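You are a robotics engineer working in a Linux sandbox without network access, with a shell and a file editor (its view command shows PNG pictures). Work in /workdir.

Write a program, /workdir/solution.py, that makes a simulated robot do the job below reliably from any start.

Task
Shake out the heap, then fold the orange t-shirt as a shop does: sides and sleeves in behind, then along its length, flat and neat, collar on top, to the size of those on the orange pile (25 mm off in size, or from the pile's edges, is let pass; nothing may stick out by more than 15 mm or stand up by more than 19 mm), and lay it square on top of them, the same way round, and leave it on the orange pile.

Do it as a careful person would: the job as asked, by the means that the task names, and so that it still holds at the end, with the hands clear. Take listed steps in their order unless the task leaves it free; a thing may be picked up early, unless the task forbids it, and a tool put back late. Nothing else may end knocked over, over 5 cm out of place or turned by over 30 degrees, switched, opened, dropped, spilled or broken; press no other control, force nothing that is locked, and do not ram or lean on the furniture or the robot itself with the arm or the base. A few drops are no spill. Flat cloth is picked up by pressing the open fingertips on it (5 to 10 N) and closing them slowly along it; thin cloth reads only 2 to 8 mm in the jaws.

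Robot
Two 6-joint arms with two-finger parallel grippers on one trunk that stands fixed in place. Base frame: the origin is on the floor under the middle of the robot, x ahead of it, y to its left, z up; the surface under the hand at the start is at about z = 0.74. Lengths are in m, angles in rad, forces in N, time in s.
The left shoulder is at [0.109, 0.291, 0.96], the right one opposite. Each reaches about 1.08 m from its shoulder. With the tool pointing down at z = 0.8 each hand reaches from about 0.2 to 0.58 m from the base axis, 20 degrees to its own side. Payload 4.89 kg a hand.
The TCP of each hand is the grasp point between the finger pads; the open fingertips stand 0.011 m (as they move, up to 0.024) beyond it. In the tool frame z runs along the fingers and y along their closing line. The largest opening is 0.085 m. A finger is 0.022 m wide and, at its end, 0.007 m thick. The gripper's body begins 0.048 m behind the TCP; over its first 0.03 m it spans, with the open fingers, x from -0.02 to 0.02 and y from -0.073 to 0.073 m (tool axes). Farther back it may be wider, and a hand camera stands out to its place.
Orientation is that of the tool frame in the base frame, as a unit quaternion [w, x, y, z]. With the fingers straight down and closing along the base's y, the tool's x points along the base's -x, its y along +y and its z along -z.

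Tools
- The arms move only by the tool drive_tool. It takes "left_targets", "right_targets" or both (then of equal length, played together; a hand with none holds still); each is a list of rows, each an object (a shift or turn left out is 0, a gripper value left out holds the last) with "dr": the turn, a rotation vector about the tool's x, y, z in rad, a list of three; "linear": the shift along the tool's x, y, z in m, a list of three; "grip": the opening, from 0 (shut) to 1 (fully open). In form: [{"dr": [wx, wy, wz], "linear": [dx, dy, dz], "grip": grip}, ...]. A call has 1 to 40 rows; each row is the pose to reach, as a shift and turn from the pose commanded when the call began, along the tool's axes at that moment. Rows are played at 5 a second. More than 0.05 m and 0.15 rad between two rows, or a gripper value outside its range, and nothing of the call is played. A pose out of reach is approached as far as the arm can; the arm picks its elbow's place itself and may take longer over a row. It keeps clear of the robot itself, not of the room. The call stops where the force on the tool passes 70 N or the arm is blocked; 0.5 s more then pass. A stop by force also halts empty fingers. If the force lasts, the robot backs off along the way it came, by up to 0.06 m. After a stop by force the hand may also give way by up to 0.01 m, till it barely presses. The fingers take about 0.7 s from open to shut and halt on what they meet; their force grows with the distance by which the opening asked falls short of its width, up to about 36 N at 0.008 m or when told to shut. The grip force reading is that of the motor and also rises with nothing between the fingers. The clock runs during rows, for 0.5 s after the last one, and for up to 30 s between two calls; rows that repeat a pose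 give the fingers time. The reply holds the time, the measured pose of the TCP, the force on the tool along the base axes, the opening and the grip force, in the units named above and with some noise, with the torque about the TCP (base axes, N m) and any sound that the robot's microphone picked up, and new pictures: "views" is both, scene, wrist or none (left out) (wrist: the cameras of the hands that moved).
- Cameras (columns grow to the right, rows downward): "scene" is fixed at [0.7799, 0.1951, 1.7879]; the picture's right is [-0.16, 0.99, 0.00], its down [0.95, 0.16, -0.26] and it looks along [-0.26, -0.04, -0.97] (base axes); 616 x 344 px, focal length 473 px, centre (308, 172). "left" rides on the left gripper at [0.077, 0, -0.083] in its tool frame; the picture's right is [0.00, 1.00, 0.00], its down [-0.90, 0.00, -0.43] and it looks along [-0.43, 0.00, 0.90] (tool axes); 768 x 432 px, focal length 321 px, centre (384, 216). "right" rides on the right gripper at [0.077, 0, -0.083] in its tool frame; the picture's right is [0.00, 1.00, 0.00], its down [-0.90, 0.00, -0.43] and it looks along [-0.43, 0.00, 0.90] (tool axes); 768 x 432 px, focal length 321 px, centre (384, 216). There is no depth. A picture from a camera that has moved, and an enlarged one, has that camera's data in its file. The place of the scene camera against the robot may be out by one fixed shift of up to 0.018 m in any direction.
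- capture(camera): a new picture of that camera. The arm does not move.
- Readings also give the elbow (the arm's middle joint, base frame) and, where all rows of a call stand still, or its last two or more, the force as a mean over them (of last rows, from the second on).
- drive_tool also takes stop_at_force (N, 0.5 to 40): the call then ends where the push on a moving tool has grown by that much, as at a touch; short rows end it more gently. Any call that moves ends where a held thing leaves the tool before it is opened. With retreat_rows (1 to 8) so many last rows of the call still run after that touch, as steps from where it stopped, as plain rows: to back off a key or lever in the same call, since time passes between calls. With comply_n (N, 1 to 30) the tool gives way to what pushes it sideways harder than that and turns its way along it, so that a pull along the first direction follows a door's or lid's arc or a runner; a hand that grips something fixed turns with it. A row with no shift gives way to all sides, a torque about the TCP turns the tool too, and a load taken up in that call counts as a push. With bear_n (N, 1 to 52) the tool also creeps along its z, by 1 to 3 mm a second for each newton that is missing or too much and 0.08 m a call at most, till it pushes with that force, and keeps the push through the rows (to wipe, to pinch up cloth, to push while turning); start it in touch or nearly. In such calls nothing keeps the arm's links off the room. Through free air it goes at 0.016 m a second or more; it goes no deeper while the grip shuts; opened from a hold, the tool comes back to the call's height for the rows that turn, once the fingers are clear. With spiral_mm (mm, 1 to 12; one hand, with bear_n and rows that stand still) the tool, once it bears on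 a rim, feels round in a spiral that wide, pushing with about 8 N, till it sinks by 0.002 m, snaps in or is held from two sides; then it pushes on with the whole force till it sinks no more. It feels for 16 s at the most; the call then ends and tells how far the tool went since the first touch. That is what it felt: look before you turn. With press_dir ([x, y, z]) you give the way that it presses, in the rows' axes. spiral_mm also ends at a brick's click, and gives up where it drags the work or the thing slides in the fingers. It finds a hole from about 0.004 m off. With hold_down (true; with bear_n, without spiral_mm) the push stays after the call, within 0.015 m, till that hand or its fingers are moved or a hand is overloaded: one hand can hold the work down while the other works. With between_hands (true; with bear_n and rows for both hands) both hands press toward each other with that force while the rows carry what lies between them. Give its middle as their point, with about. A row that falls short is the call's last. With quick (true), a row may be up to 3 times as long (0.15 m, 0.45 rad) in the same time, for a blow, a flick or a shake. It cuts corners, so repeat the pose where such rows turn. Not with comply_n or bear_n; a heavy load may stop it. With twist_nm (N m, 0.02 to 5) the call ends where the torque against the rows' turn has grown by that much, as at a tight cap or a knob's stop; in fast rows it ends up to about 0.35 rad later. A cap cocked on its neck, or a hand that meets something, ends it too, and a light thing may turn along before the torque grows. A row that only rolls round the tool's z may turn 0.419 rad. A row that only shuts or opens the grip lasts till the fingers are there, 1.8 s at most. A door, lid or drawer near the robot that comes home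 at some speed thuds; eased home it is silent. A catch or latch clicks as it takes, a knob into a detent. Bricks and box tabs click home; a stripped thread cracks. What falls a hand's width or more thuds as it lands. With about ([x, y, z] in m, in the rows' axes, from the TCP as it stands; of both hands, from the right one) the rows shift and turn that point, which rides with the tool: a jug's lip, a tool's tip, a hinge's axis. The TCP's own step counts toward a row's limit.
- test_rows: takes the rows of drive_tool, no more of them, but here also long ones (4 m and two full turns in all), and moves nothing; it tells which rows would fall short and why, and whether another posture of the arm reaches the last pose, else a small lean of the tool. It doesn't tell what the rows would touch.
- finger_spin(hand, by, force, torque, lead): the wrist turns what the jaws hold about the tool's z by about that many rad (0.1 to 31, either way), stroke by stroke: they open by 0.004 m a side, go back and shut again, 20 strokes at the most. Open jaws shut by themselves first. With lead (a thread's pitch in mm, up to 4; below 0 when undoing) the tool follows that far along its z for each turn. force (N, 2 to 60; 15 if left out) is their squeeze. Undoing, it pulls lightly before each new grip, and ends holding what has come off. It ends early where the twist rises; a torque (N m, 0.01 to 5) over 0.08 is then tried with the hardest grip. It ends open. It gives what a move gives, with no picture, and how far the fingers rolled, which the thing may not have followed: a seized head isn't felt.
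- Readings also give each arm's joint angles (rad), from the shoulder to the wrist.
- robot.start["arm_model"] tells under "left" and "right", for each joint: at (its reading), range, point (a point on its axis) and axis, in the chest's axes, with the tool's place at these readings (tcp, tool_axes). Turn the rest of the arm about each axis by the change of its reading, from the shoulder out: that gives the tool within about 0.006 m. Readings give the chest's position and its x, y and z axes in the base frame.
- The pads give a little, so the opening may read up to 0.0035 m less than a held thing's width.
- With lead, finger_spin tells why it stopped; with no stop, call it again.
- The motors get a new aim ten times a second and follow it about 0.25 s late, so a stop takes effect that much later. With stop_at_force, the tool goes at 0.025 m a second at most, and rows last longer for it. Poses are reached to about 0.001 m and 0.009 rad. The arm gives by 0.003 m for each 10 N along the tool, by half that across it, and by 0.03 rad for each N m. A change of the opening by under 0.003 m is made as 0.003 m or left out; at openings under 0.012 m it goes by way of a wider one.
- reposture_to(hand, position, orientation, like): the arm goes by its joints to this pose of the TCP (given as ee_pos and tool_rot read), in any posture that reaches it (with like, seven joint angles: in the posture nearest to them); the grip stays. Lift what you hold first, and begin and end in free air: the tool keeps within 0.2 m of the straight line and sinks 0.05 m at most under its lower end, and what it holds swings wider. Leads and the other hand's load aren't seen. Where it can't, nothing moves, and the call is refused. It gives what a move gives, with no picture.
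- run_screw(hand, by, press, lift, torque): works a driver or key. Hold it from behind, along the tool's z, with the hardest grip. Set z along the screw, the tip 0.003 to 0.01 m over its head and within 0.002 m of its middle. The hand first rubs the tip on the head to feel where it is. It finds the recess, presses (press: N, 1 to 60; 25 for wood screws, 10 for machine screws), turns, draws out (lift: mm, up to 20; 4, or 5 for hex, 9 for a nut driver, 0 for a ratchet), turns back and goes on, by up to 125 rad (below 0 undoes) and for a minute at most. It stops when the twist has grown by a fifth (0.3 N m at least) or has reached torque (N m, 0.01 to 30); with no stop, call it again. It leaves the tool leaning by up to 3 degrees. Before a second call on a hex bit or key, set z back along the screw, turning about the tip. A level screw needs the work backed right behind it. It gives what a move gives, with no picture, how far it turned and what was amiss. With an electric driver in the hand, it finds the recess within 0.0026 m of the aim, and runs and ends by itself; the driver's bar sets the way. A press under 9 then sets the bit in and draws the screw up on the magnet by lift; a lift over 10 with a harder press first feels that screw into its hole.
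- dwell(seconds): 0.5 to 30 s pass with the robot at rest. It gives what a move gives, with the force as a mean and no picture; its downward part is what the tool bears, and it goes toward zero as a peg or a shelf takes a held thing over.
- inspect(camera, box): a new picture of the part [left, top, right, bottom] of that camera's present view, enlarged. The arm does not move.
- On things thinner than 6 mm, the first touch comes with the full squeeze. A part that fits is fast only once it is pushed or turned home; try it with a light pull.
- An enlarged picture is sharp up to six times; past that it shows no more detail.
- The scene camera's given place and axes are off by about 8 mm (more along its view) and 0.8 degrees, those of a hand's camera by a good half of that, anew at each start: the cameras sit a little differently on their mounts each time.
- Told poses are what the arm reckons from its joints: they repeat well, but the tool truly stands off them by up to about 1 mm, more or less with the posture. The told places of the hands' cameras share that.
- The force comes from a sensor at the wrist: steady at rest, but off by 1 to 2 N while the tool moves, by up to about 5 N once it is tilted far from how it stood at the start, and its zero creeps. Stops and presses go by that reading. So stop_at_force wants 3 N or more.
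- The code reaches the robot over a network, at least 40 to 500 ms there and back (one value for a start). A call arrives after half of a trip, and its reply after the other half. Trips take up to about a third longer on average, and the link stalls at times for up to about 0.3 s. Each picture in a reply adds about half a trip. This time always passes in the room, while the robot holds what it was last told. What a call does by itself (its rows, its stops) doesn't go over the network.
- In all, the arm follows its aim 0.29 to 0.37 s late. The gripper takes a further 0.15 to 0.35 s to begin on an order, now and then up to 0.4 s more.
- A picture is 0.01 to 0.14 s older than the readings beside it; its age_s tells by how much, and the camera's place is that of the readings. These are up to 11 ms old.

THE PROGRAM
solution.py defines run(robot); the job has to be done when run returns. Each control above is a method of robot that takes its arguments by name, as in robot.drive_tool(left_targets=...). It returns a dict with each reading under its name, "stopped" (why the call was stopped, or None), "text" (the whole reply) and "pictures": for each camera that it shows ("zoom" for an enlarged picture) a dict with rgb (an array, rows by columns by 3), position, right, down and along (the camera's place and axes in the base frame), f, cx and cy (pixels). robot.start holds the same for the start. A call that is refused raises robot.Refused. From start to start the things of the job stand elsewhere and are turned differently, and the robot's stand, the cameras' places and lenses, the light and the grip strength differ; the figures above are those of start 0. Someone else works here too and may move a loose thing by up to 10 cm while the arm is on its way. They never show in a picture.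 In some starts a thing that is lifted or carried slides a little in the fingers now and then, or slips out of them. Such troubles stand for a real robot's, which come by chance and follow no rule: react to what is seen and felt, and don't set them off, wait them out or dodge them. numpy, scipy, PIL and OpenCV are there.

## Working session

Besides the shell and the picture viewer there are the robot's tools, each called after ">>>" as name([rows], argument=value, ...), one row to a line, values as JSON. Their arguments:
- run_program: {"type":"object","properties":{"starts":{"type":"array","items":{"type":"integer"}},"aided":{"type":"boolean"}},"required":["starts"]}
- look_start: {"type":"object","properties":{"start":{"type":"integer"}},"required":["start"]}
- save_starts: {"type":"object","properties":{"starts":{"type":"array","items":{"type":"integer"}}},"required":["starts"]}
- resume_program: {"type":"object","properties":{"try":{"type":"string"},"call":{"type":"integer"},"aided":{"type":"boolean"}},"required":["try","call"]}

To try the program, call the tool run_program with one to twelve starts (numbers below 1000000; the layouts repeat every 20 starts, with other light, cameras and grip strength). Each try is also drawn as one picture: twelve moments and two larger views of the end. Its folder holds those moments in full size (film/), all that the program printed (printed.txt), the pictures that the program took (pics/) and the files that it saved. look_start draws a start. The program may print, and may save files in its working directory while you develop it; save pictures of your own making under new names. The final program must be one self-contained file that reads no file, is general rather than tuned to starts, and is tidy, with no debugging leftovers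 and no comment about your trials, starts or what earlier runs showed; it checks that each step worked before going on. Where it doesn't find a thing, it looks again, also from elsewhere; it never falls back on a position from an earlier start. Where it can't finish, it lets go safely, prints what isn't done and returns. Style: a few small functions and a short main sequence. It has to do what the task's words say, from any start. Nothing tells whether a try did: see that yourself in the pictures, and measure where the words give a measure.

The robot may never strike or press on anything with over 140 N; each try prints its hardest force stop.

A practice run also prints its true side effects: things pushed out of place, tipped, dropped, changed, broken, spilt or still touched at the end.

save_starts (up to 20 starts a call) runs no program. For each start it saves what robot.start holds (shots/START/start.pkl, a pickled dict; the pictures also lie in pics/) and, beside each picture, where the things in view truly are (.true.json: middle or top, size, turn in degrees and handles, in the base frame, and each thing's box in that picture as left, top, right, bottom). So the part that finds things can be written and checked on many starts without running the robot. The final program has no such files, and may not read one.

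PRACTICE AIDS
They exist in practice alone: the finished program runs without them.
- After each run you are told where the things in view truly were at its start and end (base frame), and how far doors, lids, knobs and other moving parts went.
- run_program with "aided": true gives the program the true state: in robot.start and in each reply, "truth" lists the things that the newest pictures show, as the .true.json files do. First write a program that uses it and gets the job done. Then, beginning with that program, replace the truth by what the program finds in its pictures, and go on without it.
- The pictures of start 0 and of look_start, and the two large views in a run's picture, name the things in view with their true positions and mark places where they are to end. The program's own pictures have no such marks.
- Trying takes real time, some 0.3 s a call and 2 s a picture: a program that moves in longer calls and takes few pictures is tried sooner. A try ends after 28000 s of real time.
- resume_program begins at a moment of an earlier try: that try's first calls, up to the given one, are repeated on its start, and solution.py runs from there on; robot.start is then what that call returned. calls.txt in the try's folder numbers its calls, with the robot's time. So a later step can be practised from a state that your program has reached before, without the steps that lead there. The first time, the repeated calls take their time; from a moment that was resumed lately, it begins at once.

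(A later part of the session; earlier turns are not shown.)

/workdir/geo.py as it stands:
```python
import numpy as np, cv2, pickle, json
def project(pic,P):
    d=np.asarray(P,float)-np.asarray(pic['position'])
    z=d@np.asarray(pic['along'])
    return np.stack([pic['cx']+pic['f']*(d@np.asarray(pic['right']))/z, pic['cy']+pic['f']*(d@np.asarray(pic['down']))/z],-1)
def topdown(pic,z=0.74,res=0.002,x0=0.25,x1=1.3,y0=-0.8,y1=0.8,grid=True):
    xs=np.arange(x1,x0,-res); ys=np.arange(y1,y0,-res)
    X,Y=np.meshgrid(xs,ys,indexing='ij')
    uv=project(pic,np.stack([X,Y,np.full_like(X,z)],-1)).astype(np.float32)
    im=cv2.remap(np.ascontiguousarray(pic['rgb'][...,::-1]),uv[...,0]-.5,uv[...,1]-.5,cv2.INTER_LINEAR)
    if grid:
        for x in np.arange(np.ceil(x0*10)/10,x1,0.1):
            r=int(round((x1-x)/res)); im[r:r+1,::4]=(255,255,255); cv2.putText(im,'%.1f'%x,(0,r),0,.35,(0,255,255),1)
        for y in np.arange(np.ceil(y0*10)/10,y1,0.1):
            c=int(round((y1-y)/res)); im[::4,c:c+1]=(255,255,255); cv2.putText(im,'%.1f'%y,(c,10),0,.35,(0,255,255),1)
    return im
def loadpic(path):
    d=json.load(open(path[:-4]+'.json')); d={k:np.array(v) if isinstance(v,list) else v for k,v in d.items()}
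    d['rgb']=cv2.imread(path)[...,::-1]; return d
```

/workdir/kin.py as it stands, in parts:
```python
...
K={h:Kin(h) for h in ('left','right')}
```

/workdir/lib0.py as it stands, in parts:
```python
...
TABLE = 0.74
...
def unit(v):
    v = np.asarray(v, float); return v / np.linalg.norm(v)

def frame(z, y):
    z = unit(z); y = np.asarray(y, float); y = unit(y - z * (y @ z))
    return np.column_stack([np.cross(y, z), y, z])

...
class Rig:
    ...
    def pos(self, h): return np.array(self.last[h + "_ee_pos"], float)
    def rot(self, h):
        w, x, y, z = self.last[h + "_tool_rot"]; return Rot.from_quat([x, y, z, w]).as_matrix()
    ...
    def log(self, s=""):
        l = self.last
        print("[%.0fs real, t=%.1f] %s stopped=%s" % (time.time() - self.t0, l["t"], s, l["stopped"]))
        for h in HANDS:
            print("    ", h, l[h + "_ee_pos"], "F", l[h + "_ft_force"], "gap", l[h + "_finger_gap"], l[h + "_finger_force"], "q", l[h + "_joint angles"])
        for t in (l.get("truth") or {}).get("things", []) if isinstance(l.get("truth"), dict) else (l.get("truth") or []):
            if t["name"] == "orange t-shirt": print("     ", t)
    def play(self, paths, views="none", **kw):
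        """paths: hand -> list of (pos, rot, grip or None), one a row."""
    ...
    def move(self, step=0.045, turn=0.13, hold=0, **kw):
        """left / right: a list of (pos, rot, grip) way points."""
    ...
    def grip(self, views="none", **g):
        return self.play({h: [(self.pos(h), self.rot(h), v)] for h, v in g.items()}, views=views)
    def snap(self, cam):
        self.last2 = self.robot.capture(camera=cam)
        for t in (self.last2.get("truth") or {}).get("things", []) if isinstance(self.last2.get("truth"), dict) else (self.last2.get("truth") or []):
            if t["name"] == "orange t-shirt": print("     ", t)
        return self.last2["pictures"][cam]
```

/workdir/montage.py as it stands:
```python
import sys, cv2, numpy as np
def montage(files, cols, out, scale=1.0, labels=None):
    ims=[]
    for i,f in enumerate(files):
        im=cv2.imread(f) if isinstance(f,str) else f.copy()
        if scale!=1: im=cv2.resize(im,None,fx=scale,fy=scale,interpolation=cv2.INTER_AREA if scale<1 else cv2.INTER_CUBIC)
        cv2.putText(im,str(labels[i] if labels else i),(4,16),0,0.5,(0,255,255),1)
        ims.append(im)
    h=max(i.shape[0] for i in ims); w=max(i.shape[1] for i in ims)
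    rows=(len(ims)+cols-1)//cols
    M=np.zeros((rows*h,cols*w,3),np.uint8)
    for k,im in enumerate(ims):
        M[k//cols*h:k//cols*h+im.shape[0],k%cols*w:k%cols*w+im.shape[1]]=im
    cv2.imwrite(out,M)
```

```bash
cd /workdir; python3 - <<'E'
from geo import *
from montage import *
ims=[]
for i in range(20):
    s=pickle.load(open(f'shots/{i}/start.pkl','rb'))
    tr=json.load(open(f'shots/{i}/pics/000_scene.true.json'))['things']
    heap=[t for t in tr if t['name']=='orange t-shirt'][0]['centre']; pile=tr[0]['top']
    out=[]
    for c in ('scene','left','right'):
        p=s['pictures'][c]; f=cv2.blur(p['rgb'].astype(np.float32),(5,5))+1
        def at(P):
            u,v=project(p,P)
            if 0<=u<f.shape[1] and 0<=v<f.shape[0]:
                r,g,b=f[int(v),int(u)]; return '%.2f,%.2f,%3d'%(np.log(r/g),np.log(g/b),r)
            return '      -      '
        out.append(c[0]+' '+' '.join(at(P) for P in (heap,np.array(pile)+[.04,-.1,0],[.83,pile[1]-.2,.74],[.27,.35,0.74])))
        if i in (0,2,8,11,14,18):
            k=np.log(f[...,0]/f[...,1]); ims.append(cv2.resize(cv2.applyColorMap(np.clip(k*300,0,255).astype(np.uint8),cv2.COLORMAP_JET),(512,288)))
    print(i,' | '.join(out))
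montage(ims,3,'v/a.png')
E
```

```text
0 s 0.47,0.57,159 0.50,0.71,157 0.18,0.30,173 0.40,0.51, 46 | l       -       0.42,0.65,164 0.10,0.26,184       -       | r 0.49,0.61,139 0.47,0.60,168 0.24,0.34, 39       -      
1 s 0.49,0.55,108 0.52,0.75,164 0.20,0.39,175 0.32,0.45, 87 | l       -       0.53,0.76,161 0.20,0.35,173       -       | r 0.48,0.59, 79 0.44,0.57,145 0.20,0.39, 61       -      
2 s 0.47,0.58,146 0.45,0.75,222 0.11,0.30,252 0.30,0.52,123 | l       -       0.51,0.77,198 0.19,0.36,224       -       | r 0.46,0.62,241 0.38,0.60,255 0.02,0.32,255       -      
3 s 0.53,0.66,120 0.56,0.80,125 0.21,0.36,148 0.36,0.49, 73 | l       -       0.49,0.71,149 0.17,0.37,161       -       | r 0.42,0.34,114       -       0.19,0.34,163       -      
4 s 0.46,0.53,162 0.48,0.75,191 0.18,0.35,209 0.43,0.87, 44 | l 0.50,0.68,155 0.50,0.77,164 0.17,0.33,183       -       | r 0.48,0.64,132 0.50,0.70,151 0.12,0.22, 36       -      
5 s 0.47,0.64,200 0.49,0.75,196 0.17,0.29,222 0.41,0.72, 57 | l       -       0.50,0.76,188 0.23,0.36, 18       -       | r 0.47,0.51,127 0.47,0.68,171 0.11,0.18, 39       -      
6 s 0.51,0.64,173 0.52,0.75,174 0.20,0.31,187 0.35,0.50, 89 | l       -       0.49,0.67,184 0.23,0.36, 83       -       | r 0.54,0.64, 89 0.52,0.63,157 0.19,0.30,157       -      
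7 s 0.54,0.68,133 0.51,0.82,188 0.19,0.36,207 0.38,0.53, 57 | l 0.59,0.76,178 0.56,0.81,210 0.27,0.45,223       -       | r 0.54,0.70,123 0.49,0.69,177 0.24,0.40, 44       -      
8 s 0.46,0.65,214 0.47,0.77,220 0.17,0.33,243 0.34,0.48,124 | l       -       0.53,0.77,196 0.22,0.36,226       -       | r 0.56,0.73,132 0.50,0.69,201 0.21,0.38,223       -      
9 s 0.48,0.66,201 0.51,0.78,199 0.21,0.36,212 0.41,0.65, 72 | l 0.55,0.69,148 0.49,0.73,200 0.35,0.44, 14       -       | r 0.52,0.65,186 0.50,0.64,197 0.28,0.39, 48       -      
10 s 0.52,0.64,126 0.49,0.77,208 0.17,0.30,232 0.12,0.16, 75 | l 0.51,0.67,151 0.50,0.78,170 0.19,0.37,181       -       | r 0.51,0.68,180 0.47,0.59,190 0.33,0.48, 21       -      
11 s 0.56,0.64,123 0.56,0.76,161 0.22,0.34,180 0.40,0.69, 61 | l       -       0.52,0.70,175 0.28,0.42, 27       -       | r 0.57,0.58, 99 0.51,0.60,158 0.22,0.22, 19       -      
12 s 0.50,0.60,160 0.51,0.75,187 0.21,0.34,208 0.39,0.57, 77 | l       -       0.48,0.69,200 0.19,0.33,221       -       | r 0.65,0.76,156 0.62,0.77,216 0.33,0.44,236       -      
13 s 0.54,0.63,151 0.52,0.77,203 0.23,0.38,225 0.36,0.51,103 | l       -       0.44,0.69,214 0.13,0.30,249       -       | r 0.56,0.60,114 0.53,0.69,182 0.24,0.37,206       -      
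14 s 0.37,0.45,145 0.41,0.67,163 0.11,0.30,176 0.28,0.49, 65 | l       -       0.44,0.68,198 0.13,0.27,212       -       | r 0.46,0.53,175 0.44,0.60,195 0.11,0.14, 53       -      
15 s 0.52,0.66,147 0.52,0.81,163 0.21,0.43,172 0.38,0.66, 64 | l 0.59,0.95, 52 0.50,0.80,170 0.17,0.38,195       -       | r 0.50,0.61,132 0.50,0.76,171 0.20,0.46, 85       -      
16 s 0.51,0.68,162 0.53,0.87,178 0.23,0.44,193 0.37,0.56,104 | l 0.62,0.90, 46 0.52,0.83,141 0.20,0.39, 94       -       | r 0.57,0.67,128 0.52,0.68,175 0.24,0.44,184       -      
17 s 0.50,0.59,146 0.47,0.72,210 0.17,0.29,229 0.40,0.62, 60 | l       -       0.52,0.75,188 0.21,0.40,209       -       | r 0.52,0.57,114 0.51,0.69,177 0.21,0.36, 62       -      
18 s 0.51,0.63,118 0.53,0.80,167 0.20,0.40,189 0.40,0.64, 64 | l 0.52,0.71,145 0.52,0.78,154 0.21,0.40, 77       -       | r 0.51,0.71,141 0.50,0.71,138 0.17,0.38,168       -      
19 s 0.49,0.60,172 0.50,0.77,214 0.18,0.33,234 0.34,0.58, 97 | l 0.51,0.65,161 0.48,0.72,190 0.17,0.31,156       -       | r 0.51,0.60, 78 0.48,0.70,157 0.17,0.38,177       -      
```

View /workdir/v/a.png

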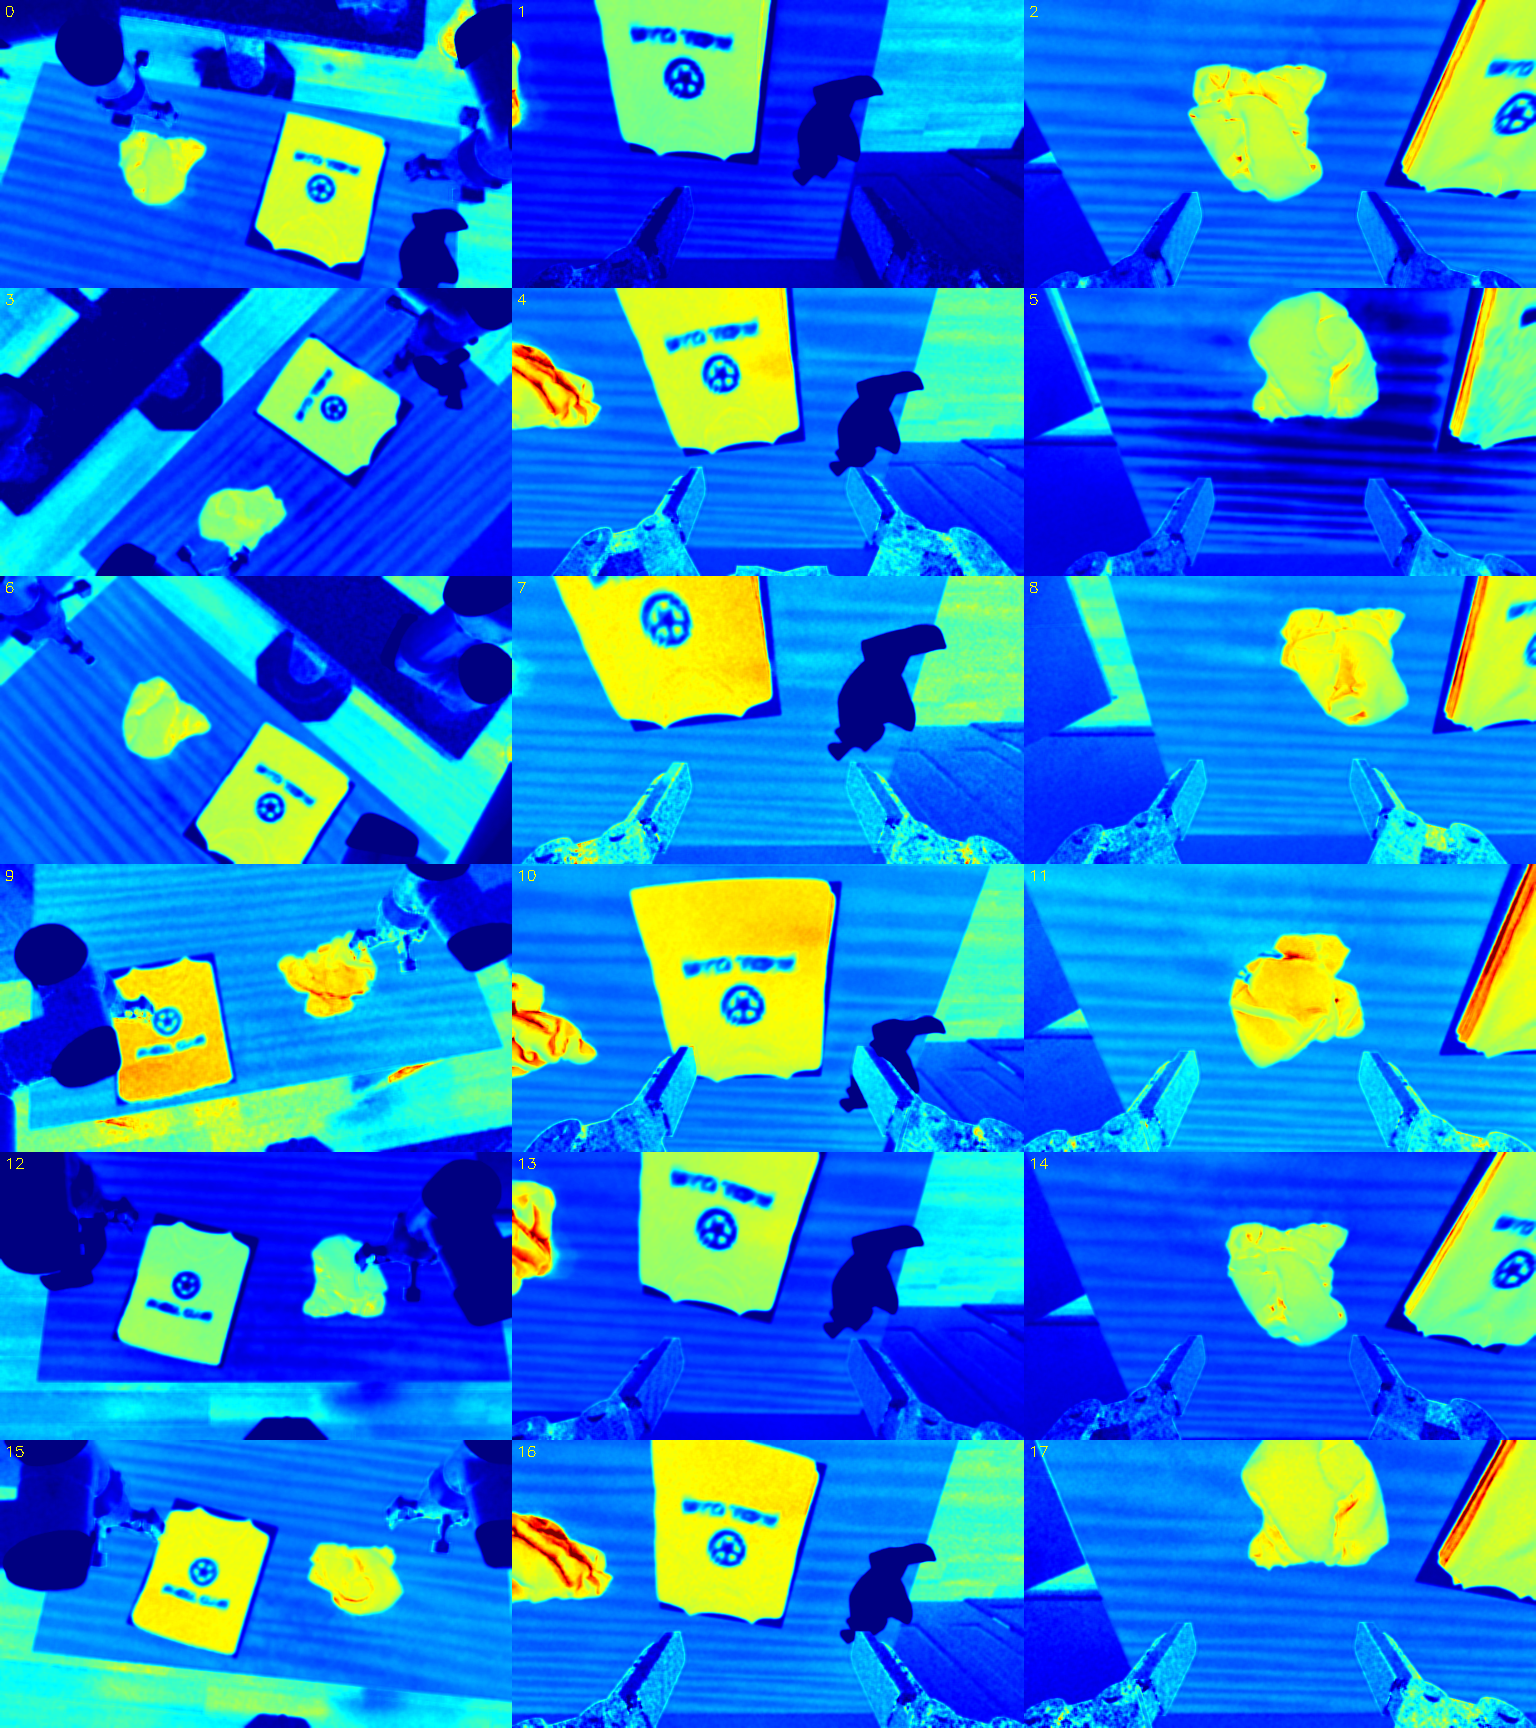

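```bash
cd /workdir; cat >> lib0.py <<'E'

SHOULDER = {"left": np.array([0.06, 0.42]), "right": np.array([0.06, -0.42])}
SIDE = {"left": 1.0, "right": -1.0}
OTHER = {"left": "right", "right": "left"}

def project(pic, P):
    d = np.asarray(P, float) - np.asarray(pic["position"])
    z = np.maximum(d @ np.asarray(pic["along"]), 1e-3)
    return np.stack([pic["cx"] + pic["f"] * (d @ np.asarray(pic["right"])) / z, pic["cy"] + pic["f"] * (d @ np.asarray(pic["down"])) / z], -1)

def redness(pic):
    f = cv2.GaussianBlur(pic["rgb"].astype(np.float32), (0, 0), 1.0) + 4
    return np.log(f[..., 0] / f[..., 1])

def sample(pic, img, P, fill=0):
    uv = (project(pic, P) - 0.5).astype(np.float32)
    return cv2.remap(img, uv[..., 0], uv[..., 1], cv2.INTER_LINEAR, borderValue=fill)

def aim(heading, tilt):
    """Tool leaning by tilt from straight down toward heading, camera behind / below."""
    d = np.array([np.cos(heading), np.sin(heading), 0])
    return frame(d * np.sin(tilt) + [0, 0, -np.cos(tilt)], np.cross([0, 0, 1], d))

def radial(h, p):
    d = np.asarray(p)[:2] - SHOULDER[h]; return np.arctan2(d[1], d[0])

def biggest(m):
    n, lab, st, _ = cv2.connectedComponentsWithStats(m.astype(np.uint8))
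    return lab == 1 + np.argmax(st[1:, 4]) if n > 1 else m

def hanging_tip(pic, top, thr):
    n = unit(np.r_[top[:2] - pic["position"][:2], 0]); s = np.cross(n, [0, 0, 1])
    Z, A = np.meshgrid(np.arange(top[2], TABLE + 0.02, -0.003), np.arange(-0.22, 0.22, 0.003), indexing="ij")
    P = np.r_[top[:2], 0] + A[..., None] * s + Z[..., None] * np.array([0, 0, 1])
    m = (sample(pic, redness(pic), P) > thr) & (sample(pic, pic["rgb"][..., 0].copy(), P) > 35)
    m = biggest(cv2.morphologyEx(m.astype(np.uint8), cv2.MORPH_OPEN, np.ones((3, 3))))
    low = P[m]; low = low[low[:, 2] < low[:, 2].min() + 0.006].mean(0)
    return low

def table_tip(pic, near, away, thr, reach=0.17):
    X, Y = np.meshgrid(np.arange(-reach, reach, 0.002) + near[0], np.arange(-reach, reach, 0.002) + near[1], indexing="ij")
    P = np.stack([X, Y, np.full_like(X, TABLE + 0.006)], -1)
    m = (sample(pic, redness(pic), P) > thr) & (sample(pic, pic["rgb"][..., 0].copy(), P) > 35) & (X > 0.37) & (Y < 0.02)
    m = biggest(cv2.morphologyEx(m.astype(np.uint8), cv2.MORPH_OPEN, np.ones((3, 3))))
    Q = P[m]; d = Q[:, :2] @ away
    tip = Q[d > d.max() - 0.004].mean(0)
    inner = Q[np.linalg.norm(Q - tip, axis=1) < 0.045].mean(0)
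    return tip, inner

def tip_ext(gap):
    return 0.024 - 0.013 * (gap / 0.085) ** 2

def pinch(g, spots, opening=0.55, force=7, views="none"):
    """spots: hand -> (point, rot)"""
    z = TABLE + tip_ext(opening * 0.085)
    g.move(**{h: [([p[0], p[1], z + 0.05], R, opening), ([p[0], p[1], z + 0.008], R, opening)] for h, (p, R) in spots.items()}); g.log("over")
    steps = [opening] * 4 + list(np.linspace(opening, 0, 7)[1:]) + [0, 0]
    g.play({h: [(g.pos(h), g.rot(h), s) for s in steps] for h in spots}, bear_n=force, views=views); g.log("pinched")
E
cat > e2.py <<'E'
def thr_of(robot, cam):
    pic = robot.start["pictures"][cam]
    X, Y = np.meshgrid(np.arange(.4, 1.0, .01), np.arange(-.5, .65, .01))
    P = np.stack([X, Y, np.full_like(X, TABLE)], -1)
    k = sample(pic, redness(pic), P, -9); b = sample(pic, pic["rgb"][..., 1].copy(), P)
    k = k[(k > 0) & (b > np.percentile(b[k > -1], 70))]
    return np.median(k) + 0.17

def hang_and_catch(g, h, thr, first):
    o = OTHER[h]; s = SIDE[h]
    top = np.array([0.56, -0.10 if h == "right" else -0.14, 1.45 if first else 1.70])
    eye = np.array([0.5, top[1] - s * 0.36, 1.02])
    look = aim(s * np.pi / 2 * 0.9, np.radians(62))
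    if first:
        g.move(**{h: [(g.pos(h) + [0, 0, .2], None), (top, aim(radial(h, top), np.radians(60)))], o: [(eye + [0, 0.1, .1], aim(s * .8, .5), 0.55), (eye, look)]}, step=0.049, turn=.145)
    else:
        g.move(**{h: ([0.56, -0.05, 1.25], aim(radial(h, top), np.radians(45))), o: ([0.56, -0.45, 1.15], aim(s * 1.0, np.radians(40)))}, step=0.049, turn=.145)
        g.log("swap")
        g.move(**{h: (top, aim(radial(h, top), np.radians(95))), o: (eye, look, 0.8)}, step=0.049, turn=.145)
    g.log("hang")
    p = g.pos(h); R = g.rot(h)
    path = [(p + [0, 0, dz], R, None) for dz in (-.12, -.12, 0, 0, -.12, -.12, 0, 0, 0, 0)]
    g.play({h: path}, quick=True); g.log("shaken")
    for i in range(3):
        pic = g.snap(o); low = hanging_tip(pic, g.pos(h), thr[o]); print("low", g.last2["t"], low, "length", p[2] - low[2])
    drop = low[2] - TABLE
    tip = np.array([low[0], top[1]])
    R2 = aim(radial(h, top), np.radians(60 if first else 80))
    g.move(**{h: [(p - [0, 0, drop - 0.02], R2), (p + [0, s * 0.12, -drop - 0.05], R2), (p + [0, s * 0.32, -drop - 0.17], R2)],
              o: [([0.55, top[1] - s * 0.2, 0.98], aim(s * np.pi / 2, .4), 0.55), None, None][:1] + [([0.56, top[1] - s * 0.1, 0.96], aim(s * np.pi / 2, .2), .55), ([0.56, top[1] + s * 0.02, 0.93], aim(s * np.pi / 2, 0), .55)]}, views="both", step=0.04)
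    g.log("laid")
    pic = g.last["pictures"][o]
    t, inner = table_tip(pic, tip + [0, s * 0.03], np.array([0, -s]), thr[o]); print("tip", t, inner)
    pinch(g, {o: (inner, aim(s * np.pi / 2, 0))}, views="wrist")

def run(robot):
    print("wall", time.time())
    if time.time() > DEADLINE: return
    g = Rig(robot)
    thr = {c: thr_of(robot, c) for c in ("left", "right", "scene")}; print(thr)
    heap = [t for t in robot.start["truth"] if t["name"] == "orange t-shirt"][0]["centre"] if isinstance(robot.start["truth"], list) else [0.608, -0.11]
    g.move(right=[([heap[0], heap[1], 0.95], aim(0.8, 0), 0.7), ([heap[0], heap[1], 0.82], None)], hold=1); g.log("down")
    g.grip(right=0.0); g.log("shut")
    hang_and_catch(g, "right", thr, True)
    hang_and_catch(g, "left", thr, False)
    print("wall", time.time())
E
python3 - <<'E'
from kin import *
from lib0 import *
r=np.radians
top=[.56,-.1,1.45]
K['right'].path([([.6,-.11,.82],aim(.8,0)),(top,aim(radial('right',top),r(60))),([.56,-.42,1.1],aim(radial('right',top),r(60))),([0.56, -0.45, 1.15], aim(1.0, r(40))),([.5,-.5,1.02],aim(np.pi/2*.9,r(62))),([.56,-.34,.98],aim(np.pi/2,.4)),([.56,-.12,.76],aim(np.pi/2,0))])
top=[.56,-.14,1.7]
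K['left'].path([([.5,.36,1.12],aim(-.8,.5)),([.5,.26,1.02],aim(-np.pi/2*.9,r(62))),([.56,-.12,.76],aim(-np.pi/2,0)),([0.56, -0.05, 1.25], aim(radial('left', top), r(45))),(top,aim(radial('left',top),r(95))),([.56,.18,1.45],aim(radial('left',top),r(80)))])
E
grep -o "truth.\{0,50\}" runs/002_start0/printed.txt | head -2
```

```text
[ 0.6  -0.11  0.82] rows 7 err 0.000 dq 0.13 q [ 0.3   0.54  1.77  2.31  1.57 -0.5 ] wrist [[0.54, -0.26, 1.06], [0.5, -0.14, 1.06], [0.6, -0.11, 0.96]]
[ 0.56 -0.1   1.45] rows 15 err 0.000 dq 0.09 q [ 0.21 -0.16  1.46  2.31  1.26 -0.18] wrist [[0.36, -0.35, 1.49], [0.33, -0.22, 1.49], [0.46, -0.17, 1.52]]
[ 0.56 -0.42  1.1 ] rows 11 err 0.000 dq 0.13 q [-0.74 -0.29  2.36  2.49  0.58 -1.08] wrist [[0.23, -0.57, 1.18], [0.32, -0.47, 1.18], [0.46, -0.49, 1.17]]
[ 0.56 -0.45  1.15] rows 5 err 0.000 dq 0.26 q [-0.67 -0.15  1.82  1.58  0.88 -1.71] wrist [[0.32, -0.62, 1.34], [0.4, -0.52, 1.34], [0.51, -0.53, 1.26]]
[ 0.5  -0.5   1.02] rows 5 err 0.000 dq 0.21 q [-0.89  0.15  1.86  1.11  0.86 -2.66] wrist [[0.33, -0.74, 1.21], [0.43, -0.66, 1.21], [0.48, -0.62, 1.09]]
[ 0.56 -0.34  0.98] rows 6 err 0.000 dq 0.15 q [-0.3   0.07  1.95  1.89  1.19 -1.89] wrist [[0.43, -0.53, 1.22], [0.47, -0.4, 1.22], [0.56, -0.4, 1.11]]
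[ 0.56 -0.12  0.76] rows 7 err 0.000 dq 0.14 q [ 0.31  0.58  1.92  2.5   1.57 -1.26] wrist [[0.5, -0.27, 1.0], [0.46, -0.15, 1.0], [0.56, -0.12, 0.9]]
[0.5  0.36 1.12] rows 8 err 0.000 dq 0.11 q [-0.45 -0.37  2.05  1.85  1.1  -1.2 ] wrist [[0.28, 0.52, 1.32], [0.33, 0.4, 1.32], [0.45, 0.41, 1.24]]
[0.5  0.26 1.02] rows 7 err 0.000 dq 0.17 q [-0.46 -0.09  2.2   1.6   0.57 -2.15] wrist [[0.33, 0.55, 1.18], [0.39, 0.43, 1.18], [0.48, 0.38, 1.09]]
[ 0.56 -0.12  0.76] rows 11 err 0.000 dq 0.31 q [ 0.64  0.84  1.4   2.24  1.57 -0.93] wrist [[0.56, 0.04, 1.0], [0.48, -0.06, 1.0], [0.56, -0.12, 0.9]]
[ 0.56 -0.05  1.25] rows 11 err 0.000 dq 0.09 q [ 0.46  0.08  1.57  2.4   1.31 -0.27] wrist [[0.44, 0.22, 1.35], [0.38, 0.11, 1.35], [0.49, 0.02, 1.35]]
[ 0.56 -0.14  1.7 ] rows 11 err 0.000 dq 0.24 q [0.58 0.46 0.45 2.58 1.31 0.02] wrist [[0.48, 0.14, 1.58], [0.41, 0.03, 1.58], [0.47, -0.03, 1.69]]
[0.56 0.18 1.45] rows 10 err 0.000 dq 0.27 q [-0.22 -0.25  1.75  2.73  0.54 -0.3 ] wrist [[0.34, 0.47, 1.4], [0.37, 0.35, 1.4], [0.47, 0.28, 1.47]]
```

```bash
cd /workdir; sed -i 's/aim(s \* .8, .5), 0.55), (eye, look)/aim(s * .8, .5), 1.0), (eye, look)/; s/o: (eye, look, 0.8)/o: (eye, look, 1.0)/' e2.py; (cat lib0.py; echo "DEADLINE=$(( $(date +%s) + 330 ))"; cat e2.py) > solution.py; python3 -c "import solution"
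```

```text
(no output)
```

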